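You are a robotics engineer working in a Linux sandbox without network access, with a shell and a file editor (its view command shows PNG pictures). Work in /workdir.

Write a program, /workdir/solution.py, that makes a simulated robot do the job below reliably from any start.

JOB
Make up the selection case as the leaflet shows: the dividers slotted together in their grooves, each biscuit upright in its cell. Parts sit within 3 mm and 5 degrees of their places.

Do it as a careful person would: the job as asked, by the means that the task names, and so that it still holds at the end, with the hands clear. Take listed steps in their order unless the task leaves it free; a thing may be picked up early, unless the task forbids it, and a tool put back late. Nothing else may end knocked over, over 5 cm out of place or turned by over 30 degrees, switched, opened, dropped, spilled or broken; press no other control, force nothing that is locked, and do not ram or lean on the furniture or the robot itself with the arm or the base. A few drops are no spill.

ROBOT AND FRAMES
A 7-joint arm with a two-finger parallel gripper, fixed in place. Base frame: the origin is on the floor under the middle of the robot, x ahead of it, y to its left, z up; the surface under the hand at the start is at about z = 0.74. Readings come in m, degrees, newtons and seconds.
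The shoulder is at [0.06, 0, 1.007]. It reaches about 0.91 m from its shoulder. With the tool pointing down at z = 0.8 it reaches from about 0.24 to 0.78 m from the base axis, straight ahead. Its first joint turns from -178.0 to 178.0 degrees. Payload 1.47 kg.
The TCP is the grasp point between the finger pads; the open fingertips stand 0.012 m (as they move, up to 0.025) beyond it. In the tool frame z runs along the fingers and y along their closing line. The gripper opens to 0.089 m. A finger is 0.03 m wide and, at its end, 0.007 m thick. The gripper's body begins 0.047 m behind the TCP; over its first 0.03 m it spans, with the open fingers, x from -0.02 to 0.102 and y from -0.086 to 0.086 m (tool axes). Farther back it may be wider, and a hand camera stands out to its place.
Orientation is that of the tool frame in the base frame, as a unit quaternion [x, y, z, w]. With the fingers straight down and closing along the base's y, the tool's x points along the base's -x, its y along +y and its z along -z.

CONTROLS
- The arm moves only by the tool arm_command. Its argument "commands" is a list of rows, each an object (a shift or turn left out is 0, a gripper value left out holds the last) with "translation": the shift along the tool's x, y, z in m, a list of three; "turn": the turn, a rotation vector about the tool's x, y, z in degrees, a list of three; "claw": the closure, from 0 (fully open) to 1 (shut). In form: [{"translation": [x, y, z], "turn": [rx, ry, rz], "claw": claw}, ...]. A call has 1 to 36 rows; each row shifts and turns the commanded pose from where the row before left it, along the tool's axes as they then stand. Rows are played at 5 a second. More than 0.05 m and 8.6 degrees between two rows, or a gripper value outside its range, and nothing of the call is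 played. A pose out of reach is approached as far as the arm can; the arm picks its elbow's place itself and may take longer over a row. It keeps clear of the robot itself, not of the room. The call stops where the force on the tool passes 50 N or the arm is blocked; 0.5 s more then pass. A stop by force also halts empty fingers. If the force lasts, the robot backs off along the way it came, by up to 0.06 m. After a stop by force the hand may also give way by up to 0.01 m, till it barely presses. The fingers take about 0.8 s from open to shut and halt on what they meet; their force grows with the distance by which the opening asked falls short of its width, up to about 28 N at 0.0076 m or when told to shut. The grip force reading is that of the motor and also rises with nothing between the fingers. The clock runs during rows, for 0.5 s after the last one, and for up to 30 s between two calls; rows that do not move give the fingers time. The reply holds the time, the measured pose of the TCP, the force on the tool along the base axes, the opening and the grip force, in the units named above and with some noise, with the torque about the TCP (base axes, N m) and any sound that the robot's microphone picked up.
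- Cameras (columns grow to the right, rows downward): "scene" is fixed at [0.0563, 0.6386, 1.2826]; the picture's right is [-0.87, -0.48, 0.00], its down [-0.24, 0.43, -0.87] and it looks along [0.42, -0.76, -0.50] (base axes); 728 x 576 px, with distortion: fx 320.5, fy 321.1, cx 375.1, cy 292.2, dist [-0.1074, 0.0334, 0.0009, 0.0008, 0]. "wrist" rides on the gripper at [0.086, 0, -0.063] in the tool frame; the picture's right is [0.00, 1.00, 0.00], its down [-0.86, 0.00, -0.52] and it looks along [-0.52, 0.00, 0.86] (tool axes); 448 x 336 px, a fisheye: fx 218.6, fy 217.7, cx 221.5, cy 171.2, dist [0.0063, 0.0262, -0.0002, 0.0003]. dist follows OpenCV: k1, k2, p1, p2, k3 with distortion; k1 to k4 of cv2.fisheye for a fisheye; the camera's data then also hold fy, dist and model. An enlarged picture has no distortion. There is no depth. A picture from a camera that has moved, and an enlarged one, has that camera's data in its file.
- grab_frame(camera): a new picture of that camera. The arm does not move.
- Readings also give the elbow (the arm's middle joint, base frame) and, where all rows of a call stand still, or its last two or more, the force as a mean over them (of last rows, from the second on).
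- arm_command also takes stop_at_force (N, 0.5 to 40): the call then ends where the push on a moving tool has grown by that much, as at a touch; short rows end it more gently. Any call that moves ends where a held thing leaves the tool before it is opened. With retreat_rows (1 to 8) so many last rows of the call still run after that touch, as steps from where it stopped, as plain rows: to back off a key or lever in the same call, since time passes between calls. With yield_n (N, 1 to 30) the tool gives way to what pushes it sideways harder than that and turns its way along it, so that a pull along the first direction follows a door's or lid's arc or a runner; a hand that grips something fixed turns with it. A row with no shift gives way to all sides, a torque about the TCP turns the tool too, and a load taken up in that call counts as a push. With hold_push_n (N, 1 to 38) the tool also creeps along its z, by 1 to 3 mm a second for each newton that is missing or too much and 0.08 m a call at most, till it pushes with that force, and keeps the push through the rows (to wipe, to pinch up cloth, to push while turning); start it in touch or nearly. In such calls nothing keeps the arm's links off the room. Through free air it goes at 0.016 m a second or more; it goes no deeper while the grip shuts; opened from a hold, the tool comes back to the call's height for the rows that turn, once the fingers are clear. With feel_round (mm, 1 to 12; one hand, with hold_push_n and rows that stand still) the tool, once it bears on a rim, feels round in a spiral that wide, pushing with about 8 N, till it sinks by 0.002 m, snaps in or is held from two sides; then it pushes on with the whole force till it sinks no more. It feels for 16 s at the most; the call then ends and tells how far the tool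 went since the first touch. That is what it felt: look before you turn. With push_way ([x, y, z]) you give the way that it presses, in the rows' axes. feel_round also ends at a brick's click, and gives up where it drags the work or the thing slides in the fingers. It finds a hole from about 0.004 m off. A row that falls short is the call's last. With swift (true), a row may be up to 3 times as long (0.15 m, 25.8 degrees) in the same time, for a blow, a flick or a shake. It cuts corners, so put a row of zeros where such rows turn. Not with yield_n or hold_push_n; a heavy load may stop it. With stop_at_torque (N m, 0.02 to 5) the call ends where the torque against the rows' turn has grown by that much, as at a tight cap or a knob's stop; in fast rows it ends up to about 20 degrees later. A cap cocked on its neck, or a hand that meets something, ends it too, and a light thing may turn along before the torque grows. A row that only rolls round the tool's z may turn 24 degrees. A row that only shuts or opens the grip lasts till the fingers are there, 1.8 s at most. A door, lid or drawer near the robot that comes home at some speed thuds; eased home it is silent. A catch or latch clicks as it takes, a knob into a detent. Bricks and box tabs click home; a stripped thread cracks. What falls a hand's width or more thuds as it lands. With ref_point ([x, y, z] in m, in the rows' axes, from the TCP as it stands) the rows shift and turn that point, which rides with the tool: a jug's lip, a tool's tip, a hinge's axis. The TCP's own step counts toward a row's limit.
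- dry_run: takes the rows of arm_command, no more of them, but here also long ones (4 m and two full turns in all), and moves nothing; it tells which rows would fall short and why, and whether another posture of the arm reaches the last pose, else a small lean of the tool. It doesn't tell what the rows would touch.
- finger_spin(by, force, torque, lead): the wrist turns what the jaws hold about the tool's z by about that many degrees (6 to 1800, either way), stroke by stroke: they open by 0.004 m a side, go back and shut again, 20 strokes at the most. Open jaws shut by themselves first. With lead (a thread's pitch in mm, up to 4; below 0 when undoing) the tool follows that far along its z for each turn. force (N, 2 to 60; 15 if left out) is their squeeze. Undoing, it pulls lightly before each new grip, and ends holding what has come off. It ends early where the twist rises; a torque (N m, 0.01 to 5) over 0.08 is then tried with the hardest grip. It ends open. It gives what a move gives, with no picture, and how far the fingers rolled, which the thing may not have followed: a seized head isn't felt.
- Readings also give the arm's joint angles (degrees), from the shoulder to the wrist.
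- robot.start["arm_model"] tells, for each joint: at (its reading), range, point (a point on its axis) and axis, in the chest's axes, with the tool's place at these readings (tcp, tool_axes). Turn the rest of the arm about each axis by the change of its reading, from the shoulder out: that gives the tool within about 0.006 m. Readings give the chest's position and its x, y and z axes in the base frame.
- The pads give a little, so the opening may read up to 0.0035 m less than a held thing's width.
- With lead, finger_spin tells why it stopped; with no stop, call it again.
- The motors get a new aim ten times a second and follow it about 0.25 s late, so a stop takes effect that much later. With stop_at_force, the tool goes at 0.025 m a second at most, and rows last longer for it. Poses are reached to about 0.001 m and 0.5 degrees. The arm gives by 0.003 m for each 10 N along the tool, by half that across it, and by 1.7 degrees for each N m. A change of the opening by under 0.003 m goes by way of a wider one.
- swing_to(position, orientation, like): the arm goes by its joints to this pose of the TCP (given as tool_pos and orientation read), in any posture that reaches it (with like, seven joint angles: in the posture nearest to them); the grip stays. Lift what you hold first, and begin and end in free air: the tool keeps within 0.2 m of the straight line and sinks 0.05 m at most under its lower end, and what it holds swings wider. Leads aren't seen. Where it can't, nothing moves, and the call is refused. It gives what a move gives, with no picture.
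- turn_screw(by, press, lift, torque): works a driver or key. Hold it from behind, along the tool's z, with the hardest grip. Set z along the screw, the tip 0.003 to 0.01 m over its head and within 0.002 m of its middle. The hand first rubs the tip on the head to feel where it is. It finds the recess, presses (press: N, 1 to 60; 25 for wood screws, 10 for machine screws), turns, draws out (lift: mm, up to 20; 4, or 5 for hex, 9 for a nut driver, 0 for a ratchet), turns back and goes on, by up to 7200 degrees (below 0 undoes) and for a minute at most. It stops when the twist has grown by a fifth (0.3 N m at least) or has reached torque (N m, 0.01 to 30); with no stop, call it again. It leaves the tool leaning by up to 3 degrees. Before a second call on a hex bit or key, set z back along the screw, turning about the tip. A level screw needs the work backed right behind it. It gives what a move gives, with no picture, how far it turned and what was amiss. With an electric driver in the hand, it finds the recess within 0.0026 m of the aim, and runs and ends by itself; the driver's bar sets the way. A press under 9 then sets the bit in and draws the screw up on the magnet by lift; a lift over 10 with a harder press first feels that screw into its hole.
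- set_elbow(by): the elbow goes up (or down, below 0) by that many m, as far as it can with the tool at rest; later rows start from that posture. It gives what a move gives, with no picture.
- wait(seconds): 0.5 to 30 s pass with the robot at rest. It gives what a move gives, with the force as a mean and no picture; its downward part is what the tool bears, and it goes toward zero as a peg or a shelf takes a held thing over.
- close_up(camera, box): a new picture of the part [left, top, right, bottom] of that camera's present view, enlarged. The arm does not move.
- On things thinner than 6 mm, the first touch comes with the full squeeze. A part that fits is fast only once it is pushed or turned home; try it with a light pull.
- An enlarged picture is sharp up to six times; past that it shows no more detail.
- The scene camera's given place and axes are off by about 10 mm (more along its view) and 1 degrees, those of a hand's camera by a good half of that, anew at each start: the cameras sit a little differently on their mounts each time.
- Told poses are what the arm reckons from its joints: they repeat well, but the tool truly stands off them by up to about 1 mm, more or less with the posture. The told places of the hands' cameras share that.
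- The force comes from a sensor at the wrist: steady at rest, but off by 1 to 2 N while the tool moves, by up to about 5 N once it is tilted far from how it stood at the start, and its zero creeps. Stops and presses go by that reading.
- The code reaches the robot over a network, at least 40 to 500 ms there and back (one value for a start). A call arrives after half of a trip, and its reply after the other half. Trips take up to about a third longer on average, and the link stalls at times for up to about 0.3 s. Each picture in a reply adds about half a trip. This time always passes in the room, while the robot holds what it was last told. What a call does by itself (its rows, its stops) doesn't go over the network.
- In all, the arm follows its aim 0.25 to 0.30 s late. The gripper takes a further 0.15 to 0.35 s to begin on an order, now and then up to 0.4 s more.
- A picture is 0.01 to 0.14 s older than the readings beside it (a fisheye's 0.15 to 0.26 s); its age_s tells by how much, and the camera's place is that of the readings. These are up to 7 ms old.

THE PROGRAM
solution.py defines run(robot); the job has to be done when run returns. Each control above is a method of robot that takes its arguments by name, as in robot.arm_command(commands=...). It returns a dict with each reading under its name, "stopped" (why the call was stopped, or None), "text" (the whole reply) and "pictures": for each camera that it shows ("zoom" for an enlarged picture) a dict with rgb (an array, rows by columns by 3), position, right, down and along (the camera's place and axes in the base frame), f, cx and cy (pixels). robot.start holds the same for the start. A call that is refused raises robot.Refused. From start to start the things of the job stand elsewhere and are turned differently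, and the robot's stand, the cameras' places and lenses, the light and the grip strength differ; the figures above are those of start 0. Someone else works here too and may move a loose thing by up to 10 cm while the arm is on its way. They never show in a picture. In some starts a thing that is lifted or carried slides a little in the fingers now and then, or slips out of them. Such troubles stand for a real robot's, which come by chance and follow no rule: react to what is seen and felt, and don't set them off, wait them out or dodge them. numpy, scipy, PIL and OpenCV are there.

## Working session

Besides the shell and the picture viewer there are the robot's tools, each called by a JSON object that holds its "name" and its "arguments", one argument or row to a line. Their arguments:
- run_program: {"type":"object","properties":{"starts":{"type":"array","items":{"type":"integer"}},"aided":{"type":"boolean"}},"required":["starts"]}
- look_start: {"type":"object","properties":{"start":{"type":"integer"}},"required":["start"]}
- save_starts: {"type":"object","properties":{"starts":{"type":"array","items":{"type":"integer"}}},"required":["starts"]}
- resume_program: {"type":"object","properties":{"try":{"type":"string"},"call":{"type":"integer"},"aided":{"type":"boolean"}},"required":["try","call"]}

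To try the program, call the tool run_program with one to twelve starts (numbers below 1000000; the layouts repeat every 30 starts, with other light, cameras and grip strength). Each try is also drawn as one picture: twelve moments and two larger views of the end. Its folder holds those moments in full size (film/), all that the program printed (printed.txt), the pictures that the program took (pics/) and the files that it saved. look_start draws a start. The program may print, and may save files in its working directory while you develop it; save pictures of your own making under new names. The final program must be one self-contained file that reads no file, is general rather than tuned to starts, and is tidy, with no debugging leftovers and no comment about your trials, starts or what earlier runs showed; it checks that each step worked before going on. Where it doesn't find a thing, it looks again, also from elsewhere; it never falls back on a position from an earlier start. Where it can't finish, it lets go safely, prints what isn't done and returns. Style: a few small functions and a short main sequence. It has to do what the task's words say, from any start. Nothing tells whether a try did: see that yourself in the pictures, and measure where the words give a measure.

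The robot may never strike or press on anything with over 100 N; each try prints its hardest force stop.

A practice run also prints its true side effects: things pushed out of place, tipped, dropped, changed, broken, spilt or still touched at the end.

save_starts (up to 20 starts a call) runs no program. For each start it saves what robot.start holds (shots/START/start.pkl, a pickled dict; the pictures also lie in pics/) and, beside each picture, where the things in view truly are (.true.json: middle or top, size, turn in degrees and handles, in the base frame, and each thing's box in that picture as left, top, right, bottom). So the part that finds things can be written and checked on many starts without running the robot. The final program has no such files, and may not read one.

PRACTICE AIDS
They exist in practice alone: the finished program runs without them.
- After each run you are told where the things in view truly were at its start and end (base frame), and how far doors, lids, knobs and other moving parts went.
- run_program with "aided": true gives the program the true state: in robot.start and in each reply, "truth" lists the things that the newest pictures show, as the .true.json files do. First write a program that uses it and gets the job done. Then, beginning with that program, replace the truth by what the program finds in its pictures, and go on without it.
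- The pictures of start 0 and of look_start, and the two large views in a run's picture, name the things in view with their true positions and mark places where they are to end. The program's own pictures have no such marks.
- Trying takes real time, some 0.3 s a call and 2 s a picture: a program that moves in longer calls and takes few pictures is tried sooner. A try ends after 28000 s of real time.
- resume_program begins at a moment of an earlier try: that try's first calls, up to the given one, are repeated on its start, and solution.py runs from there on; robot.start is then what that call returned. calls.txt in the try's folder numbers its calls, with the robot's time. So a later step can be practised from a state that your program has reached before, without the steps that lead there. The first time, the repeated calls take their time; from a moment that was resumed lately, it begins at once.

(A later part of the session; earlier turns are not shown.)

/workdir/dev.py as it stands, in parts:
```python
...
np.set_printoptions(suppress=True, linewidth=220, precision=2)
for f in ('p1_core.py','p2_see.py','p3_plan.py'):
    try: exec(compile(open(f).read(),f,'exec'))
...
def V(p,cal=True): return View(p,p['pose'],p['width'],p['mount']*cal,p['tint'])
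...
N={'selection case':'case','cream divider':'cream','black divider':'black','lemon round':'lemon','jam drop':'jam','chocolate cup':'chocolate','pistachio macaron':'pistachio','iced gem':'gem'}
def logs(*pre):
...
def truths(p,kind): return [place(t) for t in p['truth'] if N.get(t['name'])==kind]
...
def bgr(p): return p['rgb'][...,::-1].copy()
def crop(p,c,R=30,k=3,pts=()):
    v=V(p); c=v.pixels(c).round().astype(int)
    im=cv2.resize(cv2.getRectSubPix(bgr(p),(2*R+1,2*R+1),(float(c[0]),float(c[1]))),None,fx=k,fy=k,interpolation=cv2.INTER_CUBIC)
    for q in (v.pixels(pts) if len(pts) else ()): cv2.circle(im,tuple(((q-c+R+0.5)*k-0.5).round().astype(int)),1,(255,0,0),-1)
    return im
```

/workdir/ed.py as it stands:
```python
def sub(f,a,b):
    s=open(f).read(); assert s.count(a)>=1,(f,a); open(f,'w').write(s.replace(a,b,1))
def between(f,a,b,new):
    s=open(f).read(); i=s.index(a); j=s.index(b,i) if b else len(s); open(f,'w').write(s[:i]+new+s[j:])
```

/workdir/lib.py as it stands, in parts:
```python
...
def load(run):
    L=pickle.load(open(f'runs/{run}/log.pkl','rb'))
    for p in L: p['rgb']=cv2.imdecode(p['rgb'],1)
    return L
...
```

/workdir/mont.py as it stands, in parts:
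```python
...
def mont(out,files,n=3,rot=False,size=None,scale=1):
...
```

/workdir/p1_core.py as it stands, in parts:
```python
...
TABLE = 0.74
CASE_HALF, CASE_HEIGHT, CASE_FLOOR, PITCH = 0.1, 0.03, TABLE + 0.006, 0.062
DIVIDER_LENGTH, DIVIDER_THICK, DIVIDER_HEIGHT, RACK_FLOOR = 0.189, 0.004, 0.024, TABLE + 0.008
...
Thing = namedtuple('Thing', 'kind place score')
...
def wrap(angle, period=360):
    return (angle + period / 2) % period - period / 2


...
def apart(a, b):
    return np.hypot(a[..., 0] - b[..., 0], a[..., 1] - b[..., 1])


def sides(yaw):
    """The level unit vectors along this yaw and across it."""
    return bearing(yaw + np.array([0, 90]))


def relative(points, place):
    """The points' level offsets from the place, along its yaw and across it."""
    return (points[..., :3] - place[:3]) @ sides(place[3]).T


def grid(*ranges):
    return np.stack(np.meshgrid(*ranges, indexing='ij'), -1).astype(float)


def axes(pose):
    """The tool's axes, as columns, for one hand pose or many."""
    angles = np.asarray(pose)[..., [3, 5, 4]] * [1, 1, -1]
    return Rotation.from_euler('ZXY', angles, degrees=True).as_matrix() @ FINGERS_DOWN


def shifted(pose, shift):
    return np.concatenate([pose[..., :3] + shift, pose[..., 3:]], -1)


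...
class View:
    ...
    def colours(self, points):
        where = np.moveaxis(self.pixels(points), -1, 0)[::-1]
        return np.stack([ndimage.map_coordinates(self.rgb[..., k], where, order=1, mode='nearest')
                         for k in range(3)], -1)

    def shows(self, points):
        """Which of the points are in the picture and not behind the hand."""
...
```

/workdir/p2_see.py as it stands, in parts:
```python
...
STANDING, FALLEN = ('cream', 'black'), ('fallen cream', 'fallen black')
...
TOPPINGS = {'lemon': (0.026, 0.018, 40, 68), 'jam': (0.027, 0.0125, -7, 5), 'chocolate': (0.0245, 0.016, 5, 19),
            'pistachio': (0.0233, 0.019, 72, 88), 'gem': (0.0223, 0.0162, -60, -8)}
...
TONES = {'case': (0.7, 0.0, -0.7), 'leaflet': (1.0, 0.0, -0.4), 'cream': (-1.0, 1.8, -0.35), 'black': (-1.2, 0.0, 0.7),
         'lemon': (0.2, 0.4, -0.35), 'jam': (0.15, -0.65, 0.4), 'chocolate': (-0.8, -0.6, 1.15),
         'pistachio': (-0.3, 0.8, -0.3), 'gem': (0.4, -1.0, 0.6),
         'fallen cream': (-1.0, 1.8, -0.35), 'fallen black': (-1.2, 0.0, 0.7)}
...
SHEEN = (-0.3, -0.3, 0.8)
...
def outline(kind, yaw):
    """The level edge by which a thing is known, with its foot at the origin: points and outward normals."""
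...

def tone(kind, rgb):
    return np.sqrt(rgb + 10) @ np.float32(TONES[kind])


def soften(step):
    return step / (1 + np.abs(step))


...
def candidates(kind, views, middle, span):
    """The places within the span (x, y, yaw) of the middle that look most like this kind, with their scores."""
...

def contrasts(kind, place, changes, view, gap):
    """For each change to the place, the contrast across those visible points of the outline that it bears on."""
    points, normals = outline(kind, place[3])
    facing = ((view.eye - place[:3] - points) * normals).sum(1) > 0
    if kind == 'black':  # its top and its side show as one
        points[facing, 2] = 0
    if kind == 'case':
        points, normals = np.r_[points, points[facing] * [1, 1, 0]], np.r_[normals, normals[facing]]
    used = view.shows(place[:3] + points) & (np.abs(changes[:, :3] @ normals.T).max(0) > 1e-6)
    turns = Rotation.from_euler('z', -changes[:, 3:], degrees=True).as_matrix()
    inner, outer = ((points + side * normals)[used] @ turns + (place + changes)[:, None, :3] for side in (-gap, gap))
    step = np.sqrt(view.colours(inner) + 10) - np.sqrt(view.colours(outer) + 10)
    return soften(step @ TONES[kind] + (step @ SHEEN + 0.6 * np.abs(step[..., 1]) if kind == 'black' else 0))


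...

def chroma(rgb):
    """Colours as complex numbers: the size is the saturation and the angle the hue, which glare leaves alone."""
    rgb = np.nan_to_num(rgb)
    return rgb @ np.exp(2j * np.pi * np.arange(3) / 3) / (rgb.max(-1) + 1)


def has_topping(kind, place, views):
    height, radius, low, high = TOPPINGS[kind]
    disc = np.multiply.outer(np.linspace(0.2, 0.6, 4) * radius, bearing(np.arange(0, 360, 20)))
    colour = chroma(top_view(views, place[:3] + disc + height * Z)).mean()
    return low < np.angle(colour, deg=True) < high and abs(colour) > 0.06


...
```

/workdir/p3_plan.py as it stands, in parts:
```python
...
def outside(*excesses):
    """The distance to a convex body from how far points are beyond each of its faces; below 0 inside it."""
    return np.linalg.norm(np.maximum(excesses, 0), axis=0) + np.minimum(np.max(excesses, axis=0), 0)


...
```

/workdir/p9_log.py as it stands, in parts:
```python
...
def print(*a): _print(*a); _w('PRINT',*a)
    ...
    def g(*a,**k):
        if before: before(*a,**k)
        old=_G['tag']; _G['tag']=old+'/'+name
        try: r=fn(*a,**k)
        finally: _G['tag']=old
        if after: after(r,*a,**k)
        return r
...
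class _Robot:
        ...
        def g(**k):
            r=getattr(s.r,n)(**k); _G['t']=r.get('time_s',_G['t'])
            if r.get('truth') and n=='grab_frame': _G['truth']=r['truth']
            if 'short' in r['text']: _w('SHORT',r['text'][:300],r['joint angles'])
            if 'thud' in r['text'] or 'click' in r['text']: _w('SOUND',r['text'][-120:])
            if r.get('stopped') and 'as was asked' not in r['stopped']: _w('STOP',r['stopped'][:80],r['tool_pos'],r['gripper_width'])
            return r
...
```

View /workdir/pics/a.png

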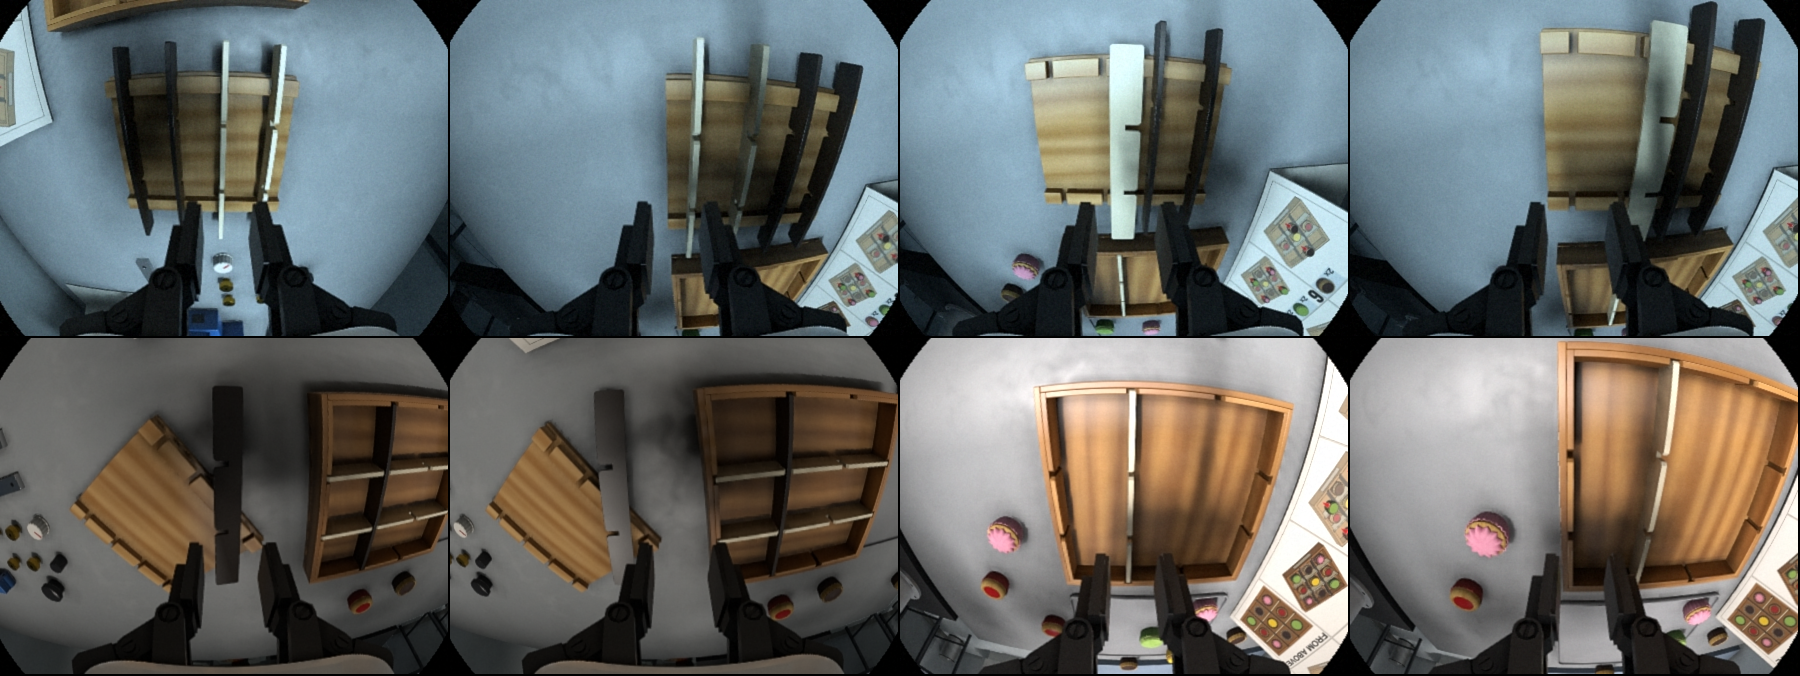

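```bash
cd /workdir && python3 - <<'E'
from ed import *
f='p2_see.py'
between(f,'def contrasts','def chroma','''def contrast(kind, view, points, gaps):
    """How much more like this kind the view looks a gap inside of the points than a gap outside."""
    step = np.sqrt(view.colours(points - gaps) + 10) - np.sqrt(view.colours(points + gaps) + 10)
    return soften(step @ TONES[kind] + (step @ SHEEN + 0.6 * np.abs(step[..., 1]) if 'black' in kind else 0))


def refine(kind, place, views, freedom, edges=None):
    """Moves the place (along, across, round: as far as each is free) to where its outline, or the edges that face
    the given ways, fit best."""
    moves = np.r_[np.c_[sides(place[3]), [0, 0]], [[0, 0, 0, 500]]]
    rough = [(0.001, 0.0007, 14)] if kind in STANDING + FALLEN else [(0.002, 0.002, 4), (0.0012, 0.0007, 3)]
    for gap, step, count in rough + [(0.0008, 0.0002, 3)]:
        steps, scores = step * np.arange(-count, count + 1), []
        changes = grid(*(steps if free else [0] for free in freedom)).reshape(-1, 3) @ moves
        turns = Rotation.from_euler('z', -changes[:, 3:], degrees=True).as_matrix()
        for view in views:
            points, normals = outline(kind, place[3])
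            if kind == 'case':  # the foot of a wall that faces the camera shows too
                facing = ((view.eye - place[:3] - points) * normals).sum(1) > 0
                points, normals = np.r_[points, points[facing] * [1, 1, 0]], np.r_[normals, normals[facing]]
            used = view.shows(place[:3] + points) & (edges is None or np.inner(normals, edges).max(1) > 0.5)
            moved = points[used] @ turns + (place + changes)[:, None, :3]
            scores.append(contrast(kind, view, moved, gap * normals[used] @ turns))
        scores = np.concatenate(scores, 1)
        if scores.shape[1] < 5:
            return Thing(kind, place, 0.0)
        best = scores.mean(1).argmax()
        place = place + changes[best]
    return Thing(kind, place, scores[best].mean() - 0.6 * scores[best].std())


def measure(kind, guess, views):
    """The case or a biscuit within a few millimetres of the guess."""
    return refine(kind, guess, views, (1, 1, kind == 'case'))


def toward(place, eye):
    """The level unit vectors along and across the place that point to the eye's side of it."""
    return sides(place[3]) * np.sign(relative(eye, place))[:, None]


def slide_to_end(kind, place, width, view):
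    """A divider's place, moved lengthwise till its nearer end is where the strip stops standing out."""
    along, across = toward(place, view.eye)
    spans = np.arange(0.04, 0.135, 0.001)
    line = place[:3] + top_of(kind) + np.outer(spans, along)
    ridge = np.min([contrast(kind, view, line + side * width / 2, side * 0.0018) for side in (across, -across)], axis=0)
    end = spans[np.cumsum(ridge - np.median(ridge[:30]) / 3).argmax()]
    return refine(kind, shifted(place, (end - DIVIDER_LENGTH / 2) * along), [view], (1, 0, 0), [along]).place


def measure_divider(kind, guess, view):
    """A divider from above. A fallen one may slope, so each edge is fitted alone; its width tells its height."""
    across = sides(guess[3])[1]
    groups = [[across], [-across]] if kind in FALLEN else [[across, -across]]
    flanks = [refine(kind, guess, [view], (0, 1, 1), edges) for edges in groups]
    width = DIVIDER_HEIGHT + (flanks[0].place - flanks[-1].place)[:3] @ across if kind in FALLEN else DIVIDER_THICK
    place = (flanks[0].place + flanks[-1].place) / 2
    if kind in FALLEN:
        ray = view.eye - place[:3] - top_of(kind)
        rise = np.clip(ray[2] * (1 - DIVIDER_HEIGHT / width), TABLE - place[2], TABLE + 0.035 - place[2])
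        place = shifted(place, rise * (Z + ray @ across / ray[2] * across))
    score = min(flank.score for flank in flanks) * (kind in STANDING or width > 0.012)
    return Thing(kind, slide_to_end(kind, place, min(width, DIVIDER_HEIGHT), view), score)


def locate(kind, guess, view):
    """The thing near the guess in a close view, taken to stand at the guess's height."""
    for rough in candidates(kind, [view], guess, (0.03, 0.03, 0) if kind in TOPPINGS else (0.008, 0.016, 6)):
        return measure(kind, rough.place, [view]) if kind in TOPPINGS else measure_divider(kind, rough.place, view)
    return Thing(kind, guess, 0.0)


def sight(kind, guess, view):
    """The thing near the guess in a view from above; a biscuit may stand low or up on something."""
    if kind not in TOPPINGS:
        return locate(kind, guess, view)
    found = [locate(kind, np.r_[guess[:2], foot, 0], view) for foot in (guess[2], TABLE + 0.015, TABLE + CASE_HEIGHT)]
    return max((thing for thing in found if has_topping(kind, thing.place, [view])),
               key=lambda thing: thing.score, default=Thing(kind, guess, 0.0))


def triangulate(thing, above, aside):
    """A thing that was sighted from above, at the height where the line of sight of a second view meets that one."""
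    kind, place, _ = thing
    far = -toward(place, aside.eye)[1]
    if kind in STANDING:
        other = refine(kind, shifted(place, 0.003 * far), [aside], (0, 1, 1), [far])
    else:
        other = locate(kind, place, aside)
    rays = np.array([above.eye - place[:3], aside.eye - other.place[:3]]) - top_of(kind)
    first, second = rays / rays[:, 2:]
    way = far if kind in STANDING else first - second
    rise = np.clip((other.place - place)[:3] @ way / ((first - second) @ way), TABLE - place[2], 0.035)
    thing = locate(kind, shifted(place, rise * (Z if kind in STANDING else first)), above)
    return thing._replace(score=min(thing.score, other.score))


''')
sub(f,'def tone(','''def top_of(kind):
    return outline(kind, 0)[0][0, 2] * Z


def tone(''')
E
cat > t_div3.py <<'E'
from dev import *
D=logs(*sys.argv[1:]); rng=np.random.default_rng(0); out={}; bad=[]
for r,L in D.items():
    for a,b in zip(L,L[1:]):
        if not(a['part'] and a['part'][0] in STANDING and 0.024<a['width']<0.036 and a['tag'].endswith('/install')): continue
        k=a['part'][0]; va,vb=V(a),V(b); rel=relative(b['pose'],a['pose'])
        prev=L[a['i']-1]
        if prev['tag']==a['tag'] and abs(prev['width']-a['width'])<0.002 and 0.03<apart(prev['pose'],a['pose'])<0.075 and prev['pose'][2]-a['pose'][2]>0.002 and abs(prev['pose'][3]-a['pose'][3])<8 and prev.get('above'): continue
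        if a['pose'][2]<0.85: continue
        a['above']=1
        side=b['tag']==a['tag'] and 0.04<abs(rel[1])<0.07 and abs(rel[0])<0.03 and b['pose'][2]<a['pose'][2]
        tip=a['pose'][:3]+0.014*axes(a['pose'])[:,2]; g=np.r_[tip[:2],RACK_FLOOR,a['pose'][3]]
        TT=[t for t in a['truth'] if N.get(t['name'])==k and (abs(relative(place(t),g))<[0.04,0.02]).all() and abs(wrap(t['yaw']-g[3],180))<10]
        S=[sight(q,g,va) for q in (k,'fallen '+k)]; s=max(S,key=lambda t:t.score); m=triangulate(s,va,vb) if side and s.kind==k and s.score>0.1 else s
        if not TT: out.setdefault((k,'none'),[]).append((S[0].score,S[1].score,m.score,0,0,0)); continue
        T=TT[0]; cls='fallen' if 20<T['tilt']<160 else 'case' if T['foot_top_z'][0]<0.747 else 'rack'
        P=place(T)
        if cls=='fallen': P[2]=T['centre'][2]-0.002
        e=np.r_[relative(m.place,np.r_[P[:3],g[3]]),m.place[2]-P[2]]*1e3
        out.setdefault((k,cls+'2'*(m is not s)),[]).append((S[0].score,S[1].score,m.score,*e))
        if (cls!='case' and abs(e[0])>2.2) or abs(e[1])>2 or abs(e[2])>3 or m.score<0.2 or (cls=='fallen')!=(m.kind in FALLEN): bad.append((r[:3]+r[-3:],a['i'],k,cls,T['tilt'],np.round([S[0].score,S[1].score,m.score],2),e.round(1)))
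for key in sorted(out):
    o=np.array(out[key]); print(*key,len(o),*(n+str(np.percentile(o[:,i],[0,50,100]).round(2).tolist()) for i,n in enumerate(('s','f','m'))),o[:,3:].mean(0).round(1),o[:,3:].std(0).round(1))
for x in bad[:25]: print(*x)
E
python3 t_div3.py 014 015
```

```text
black case 23 s[0.37, 0.47, 0.61] f[0.0, 0.0, 0.0] m[0.37, 0.47, 0.61] [1.6 0.2 2. ] [0.6 0.6 0. ]
black case2 11 s[0.42, 0.48, 0.56] f[0.0, 0.0, 0.0] m[0.41, 0.47, 0.62] [ 2.   0.5 -0.5] [0.8 0.4 0.5]
black fallen 18 s[0.14, 0.15, 0.31] f[0.47, 0.53, 0.56] m[0.47, 0.53, 0.56] [-1.   0.2 -4.8] [1.4 0.4 4.5]
black none 39 s[0.19, 0.28, 0.52] f[0.0, 0.0, 0.37] m[0.04, 0.28, 0.39] [0. 0. 0.] [0. 0. 0.]
black rack 33 s[0.44, 0.52, 0.6] f[0.0, 0.0, 0.28] m[0.44, 0.52, 0.6] [-8.1  0.2  0. ] [12.5  0.5  0. ]
black rack2 14 s[0.5, 0.56, 0.59] f[0.0, 0.0, 0.0] m[0.4, 0.56, 0.59] [-5.5  0.3  0.2] [11.8  0.4  1.1]
cream case 25 s[0.35, 0.49, 0.55] f[0.0, 0.0, 0.06] m[0.35, 0.49, 0.55] [0.2 0.2 2. ] [0.6 0.4 0. ]
cream case2 30 s[0.37, 0.47, 0.62] f[0.0, 0.0, 0.1] m[0.36, 0.42, 0.5] [ 0.4 -0.   2.9] [0.9 0.5 5.4]
cream fallen 15 s[0.05, 0.12, 0.15] f[0.35, 0.49, 0.54] m[0.35, 0.49, 0.54] [0.1 0.  2.7] [1.1 0.6 1.2]
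cream none 1 s[0.01, 0.01, 0.01] f[0.0, 0.0, 0.0] m[0.01, 0.01, 0.01] [0. 0. 0.] [0. 0. 0.]
cream rack 25 s[0.41, 0.49, 0.56] f[0.0, 0.0, 0.0] m[0.41, 0.49, 0.56] [0.1 0.1 0. ] [0.7 0.5 0. ]
cream rack2 18 s[0.42, 0.49, 0.55] f[0.0, 0.0, 0.0] m[0.29, 0.43, 0.49] [0.3 0.2 0.6] [0.7 0.5 0.8]
014t37 12 cream fallen 89 [0.11 0.38 0.38] [-2.4  0.5  4.6]
014t37 18 cream fallen 89 [0.09 0.35 0.35] [-2.   1.   4.6]
014t37 27 cream fallen 90 [0.12 0.46 0.46] [0.6 1.4 5. ]
014t37 37 black rack 0 [0.47 0.   0.47] [-14.1   0.7   0. ]
014t37 42 black rack 0 [0.49 0.23 0.49] [-18.5   1.1   0. ]
014t42 21 black rack 0 [0.48 0.   0.48] [-6.3  0.7  0. ]
014t48 16 black rack 0 [0.52 0.   0.52] [-16.8   0.2   0. ]
014t48 34 black rack 0 [0.52 0.   0.52] [-33.3  -0.1   0. ]
014t48 40 black rack 0 [0.5 0.  0.5] [-33.6   0.8   0. ]
014t48 46 black rack 0 [0.48 0.   0.48] [-15.1  -0.    0. ]
014t48 52 black rack 0 [0.48 0.   0.48] [-20.8   0.4   0. ]
014t48 58 black rack 0 [0.53 0.   0.53] [-29.8   1.1   0. ]
014t48 64 black fallen 28 [0.31 0.52 0.52] [  4.6  -1.3 -23. ]
014t48 70 black rack 0 [0.52 0.   0.52] [-21.    0.5   0. ]
014t48 76 black rack 0 [0.5 0.  0.5] [-32.7   0.1   0. ]
014t48 82 black rack 0 [0.53 0.   0.53] [-33.9   0.    0. ]
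015t31 91 cream fallen 90 [0.13 0.54 0.54] [ 0.8 -0.3  3.4]
015t34 55 black fallen 101 [0.16 0.5  0.5 ] [-1.2  0.4 -5.2]
015t34 65 black fallen 101 [0.14 0.49 0.49] [-1.3  0.1 -3.1]
015t34 76 black fallen 101 [0.16 0.52 0.52] [-1.3  0.1 -4.4]
015t34 88 black fallen 101 [0.14 0.53 0.53] [-1.3  0.4 -3.1]
015t34 97 black fallen 101 [0.17 0.47 0.47] [-1.4 -0.  -3.1]
015t34 108 black fallen 101 [0.16 0.54 0.54] [-1.   0.3 -4.5]
015t34 116 black fallen 101 [0.15 0.52 0.52] [-1.3  0.4 -4.4]
015t34 125 black fallen 101 [0.15 0.55 0.55] [-1.2  0.3 -4.4]
```

```bash
cd /workdir && cat >> t_div3.py <<'E'
pickle.dump(bad,open('bad.pkl','wb'))
E
sed -i "s/        if not TT: out.setdefault/        if not TT and max(s.score,m.score)>0.33: bad.append((r[:3]+r[-3:],a['i'],k,'none',0,np.round([S[0].score,S[1].score,m.score],2),m.place))\n        if not TT: out.setdefault/; s/^for x in bad\[:25\]: print(\*x)//" t_div3.py; python3 t_div3.py 014 015 >/dev/null; python3 - <<'E'
from dev import *
B=pickle.load(open('bad.pkl','rb'))
for x in B:
    if x[3] in('none','case'): print(*x)
def get(r,i): return list(logs(r[:3]+'_star'+r[3:]).values())[0][i]
c=[x for x in B if x[3]=='case']; n=sorted([x for x in B if x[3]=='none'],key=lambda x:-x[5].max())
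mont('pics/a.png',[bgr(get(*q)) for q in (('014t37',37),('014t48',34),(c[0][0],c[0][1]+1),(c[-1][0],c[-1][1]+1),n[0][:2],n[1][:2],n[3][:2],n[5][:2])],4)
E
```

```text
014t48 22 black none 0 [0.39 0.18 0.39] [ 0.78  0.11  0.75 -1.86]
015t34 47 black none 0 [0.48 0.   0.09] [ 0.59 -0.36  0.74  0.16]
015t34 49 black none 0 [0.31 0.35 0.35] [ 0.58 -0.03  0.78  0.76]
015t34 59 black none 0 [0.24 0.35 0.35] [ 0.62 -0.03  0.77  0.74]
015t34 69 black none 0 [0.3  0.35 0.35] [ 0.58 -0.03  0.78  0.74]
015t34 80 black none 0 [0.31 0.34 0.34] [ 0.6  -0.03  0.78  0.79]
015t34 91 black none 0 [0.33 0.36 0.36] [ 0.59 -0.03  0.78  0.72]
015t34 101 black none 0 [0.33 0.34 0.34] [ 0.6  -0.03  0.78  0.79]
015t34 119 black none 0 [0.25 0.37 0.37] [ 0.63 -0.03  0.77  0.85]
015t34 136 black none 0 [0.24 0.34 0.34] [ 0.54 -0.03  0.77  0.78]
015t34 153 black none 0 [0.3  0.35 0.35] [ 0.59 -0.03  0.78  0.75]
015t34 163 black none 0 [0.24 0.36 0.36] [ 0.6  -0.03  0.78  0.77]
015t34 172 black none 0 [0.31 0.35 0.35] [ 0.58 -0.03  0.78  0.72]
015t34 174 black none 0 [0.52 0.   0.17] [ 0.76 -0.35  0.74  0.01]
015t34 191 black none 0 [0.33 0.35 0.35] [ 0.58 -0.03  0.78  0.74]
015t45 76 cream case 8 [0.46 0.09 0.42] [ 0.3 -0.  16.3]
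015t45 84 cream case 8 [0.49 0.07 0.39] [-1.2  0.5 16.6]
015t45 92 cream case 9 [0.54 0.   0.45] [-2.2 -0.4 15.4]
015t45 96 cream case 8 [0.44 0.04 0.41] [ 2.6 -0.4 13.3]
015t45 104 cream case 8 [0.48 0.07 0.43] [ 1.2 -0.7 12.4]
```

View /workdir/pics/a.png

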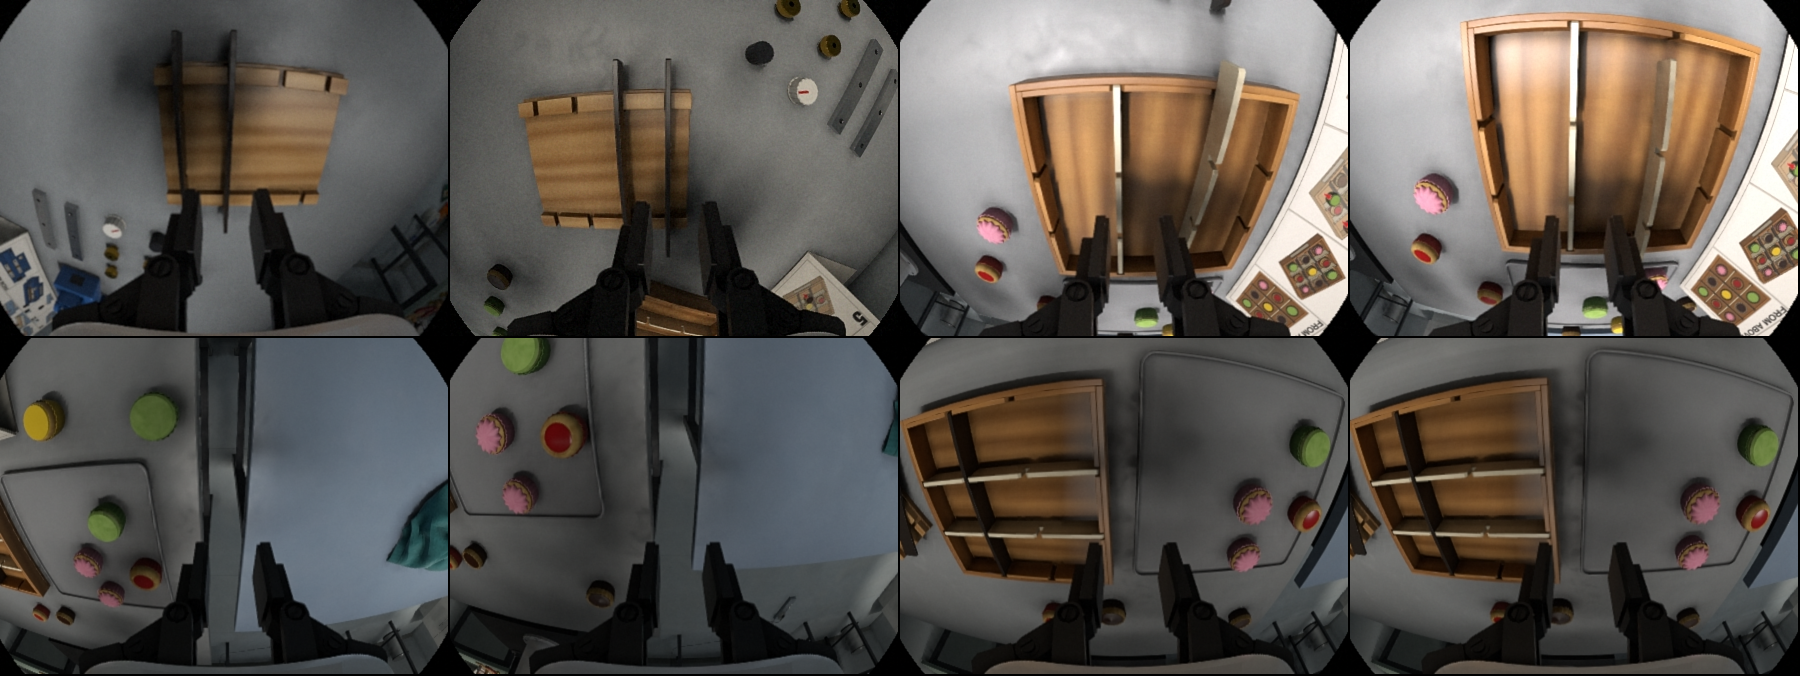

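```bash
cd /workdir && python3 - <<'E'
from ed import *
f='p2_see.py'
between(f,'def slide_to_end','def measure_divider','''def slide_to_end(kind, place, width, view):
    """A divider, moved lengthwise till its nearer end is where the strip stops standing out from both its sides."""
    along, across = toward(place, view.eye)
    spans = np.arange(0.04, 0.135, 0.001)
    line = place[:3] + top_of(kind) + np.outer(spans, along)
    ridge = np.array([[contrast(kind, view, line + side * width / 2, side * gap) for gap in (0.0007, 0.0012, 0.002)]
                      for side in (across, -across)]).max(1).min(0)
    end = spans[np.cumsum(ridge - np.median(ridge[:30]) / 3).argmax()]
    return refine(kind, shifted(place, (end - DIVIDER_LENGTH / 2) * along), [view], (1, 0, 0), [along])


''')
sub(f,"""    score = min(flank.score for flank in flanks) * (kind in STANDING or width > 0.012)
    return Thing(kind, slide_to_end(kind, place, min(width, DIVIDER_HEIGHT), view), score)
""","""    end = slide_to_end(kind, place, min(width, DIVIDER_HEIGHT), view)
    _DBG[kind]=end.score
    return end._replace(score=min(flank.score for flank in flanks) * (kind in STANDING or width > 0.012))
""")
E
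sed -i 's/^D=logs/import dev; dev._DBG=G={}\nD=logs/; s/s=max(S,key=lambda t:t.score);/s=max(S,key=lambda t:t.score); S[1]=S[1]._replace(score=G.get(s.kind,0));/' t_div3.py; echo "for x in [x for x in bad if x[3]=='rack'][:15]: print(*x)" >> t_div3.py; python3 t_div3.py 014 015
```

```text
black case 23 s[0.37, 0.47, 0.61] f[0.0, 0.83, 0.89] m[0.37, 0.47, 0.61] [5.3 0.1 2. ] [11.2  0.6  0. ]
black case2 11 s[0.42, 0.48, 0.56] f[0.79, 0.83, 0.9] m[0.41, 0.47, 0.62] [ 2.   0.5 -0.5] [0.8 0.4 0.5]
black fallen 18 s[0.14, 0.15, 0.31] f[0.25, 0.62, 0.69] m[0.47, 0.53, 0.56] [-1.   0.2 -4.8] [1.4 0.4 4.5]
black none 39 s[0.19, 0.28, 0.52] f[0.0, 0.21, 0.78] m[0.04, 0.28, 0.39] [0. 0. 0.] [0. 0. 0.]
black rack 33 s[0.44, 0.52, 0.6] f[0.09, 0.74, 0.87] m[0.44, 0.52, 0.6] [-2.6  0.1  0. ] [6.3 0.5 0. ]
black rack2 14 s[0.5, 0.56, 0.59] f[0.39, 0.74, 0.8] m[0.52, 0.56, 0.59] [-0.3  0.3  0.2] [3.9 0.3 1. ]
cream case 25 s[0.35, 0.49, 0.55] f[0.61, 0.68, 0.76] m[0.35, 0.49, 0.55] [0.1 0.2 2. ] [0.6 0.4 0. ]
cream case2 30 s[0.37, 0.47, 0.62] f[0.5, 0.68, 0.78] m[0.36, 0.42, 0.5] [ 0.4 -0.   2.9] [0.9 0.5 5.4]
cream fallen 15 s[0.05, 0.12, 0.15] f[0.39, 0.54, 0.62] m[0.35, 0.49, 0.54] [0.1 0.  2.7] [1.1 0.6 1.2]
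cream none 1 s[0.01, 0.01, 0.01] f[0.0, 0.0, 0.0] m[0.01, 0.01, 0.01] [0. 0. 0.] [0. 0. 0.]
cream rack 25 s[0.41, 0.49, 0.56] f[0.3, 0.44, 0.6] m[0.41, 0.49, 0.56] [0.2 0.1 0. ] [0.7 0.5 0. ]
cream rack2 18 s[0.42, 0.49, 0.55] f[0.26, 0.41, 0.49] m[0.29, 0.43, 0.49] [0.3 0.2 0.6] [0.7 0.5 0.8]
014t37 42 black rack 0 [0.49 0.33 0.49] [-18.5   1.1   0. ]
014t48 16 black rack 0 [0.52 0.19 0.52] [-16.8   0.2   0. ]
014t48 40 black rack 0 [0.5  0.16 0.5 ] [-17.1   0.8   0. ]
014t48 46 black rack 0 [0.48 0.09 0.48] [-15.2  -0.    0. ]
014t48 52 black rack 0 [0.48 0.2  0.48] [-8.5  0.3  0. ]
014t48 76 black rack 0 [0.5  0.15 0.5 ] [-7.4 -0.   0. ]
014t48 82 black rack 0 [0.53 0.17 0.53] [-15.3   0.1   0. ]
015t48 18 black rack 0 [0.5  0.39 0.52] [-14.4   0.6   0.5]
```

```bash
cd /workdir && python3 - <<'E'
from dev import *
def get(r,i): return list(logs(r[:3]+'_star'+r[3:]).values())[0][i]
ims=[]
for q in (('014t37',42),('014t48',46),('015t48',18),('015t34',26),('015t31',6),('015t45',6)):
    p=get(*q); k=p['part'][0]; v=V(p); P=min(truths(p,k),key=lambda t:apart(t,p['pose'])); P=refine(k,P,[v],(0,1,1),[sides(P[3])[1],-sides(P[3])[1]]).place
    along,across=toward(P,v.eye); spans=np.arange(0.05,0.12,0.004); line=P[:3]+top_of(k)+np.outer(spans,along)
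    R=np.array([[contrast(k,v,line+s*0.002,s*g) for g in (0.0007,0.0012,0.002)] for s in (across,-across)]).max(1)
    print(q); print(R.round(1)); ims.append(crop(p,P[:3]+top_of(k)+0.085*along,30,5))
cv2.imwrite('pics/a.png',np.hstack(ims))
E
```

```text
('014t37', 42)
[[ 0.6  0.6  0.7  0.7  0.7  0.7  0.5  0.5  0.3  0.1  0.   0.4  0.1  0.1  0.1  0.   0.1  0.2]
 [ 0.8  0.7  0.7  0.8  0.8  0.7  0.3  0.1  0.3  0.5  0.5  0.5  0.1 -0.   0.2  0.2  0.1  0.1]]
('014t48', 46)
[[ 0.8  0.8  0.8  0.8  0.8  0.5  0.6  0.6  0.6  0.6  0.6  0.5  0.2  0.2  0.2  0.   0.1  0.2]
 [ 0.7  0.7  0.7  0.7  0.7  0.6  0.4  0.4  0.2  0.2 -0.1  0.5  0.1  0.1  0.1  0.2  0.2  0.3]]
('015t48', 18)
[[ 0.8  0.8  0.8  0.8  0.8  0.7  0.6  0.7  0.7  0.7  0.7  0.4  0.2 -0.   0.1  0.2 -0.   0.1]
 [ 0.7  0.7  0.7  0.7  0.7  0.7  0.3  0.4  0.3 -0.1 -0.   0.3  0.2  0.1  0.1  0.1  0.1  0.3]]
('015t34', 26)
[[0.9 0.8 0.8 0.8 0.8 0.8 0.3 0.4 0.5 0.5 0.6 0.7 0.1 0.  0.  0.  0.  0.1]
 [0.6 0.6 0.6 0.6 0.6 0.7 0.5 0.5 0.5 0.4 0.3 0.7 0.1 0.1 0.1 0.1 0.1 0.1]]
('015t31', 6)
[[ 0.8  0.8  0.7  0.7  0.8  0.8  0.8  0.8  0.8  0.8  0.8  0.6  0.2  0.2  0.   0.1  0.2 -0. ]
 [ 0.7  0.7  0.6  0.6  0.6  0.7  0.6  0.6  0.6  0.6  0.6  0.4  0.   0.2  0.  -0.2  0.1 -0.2]]
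('015t45', 6)
[[ 0.7  0.8  0.8  0.8  0.7  0.8  0.8  0.6  0.5  0.5  0.5  0.4 -0.1 -0.   0.1  0.   0.1  0.1]
 [ 0.8  0.8  0.8  0.8  0.8  0.8  0.8  0.8  0.8  0.8  0.8  0.6  0.2  0.1  0.   0.1  0.1  0. ]]
```

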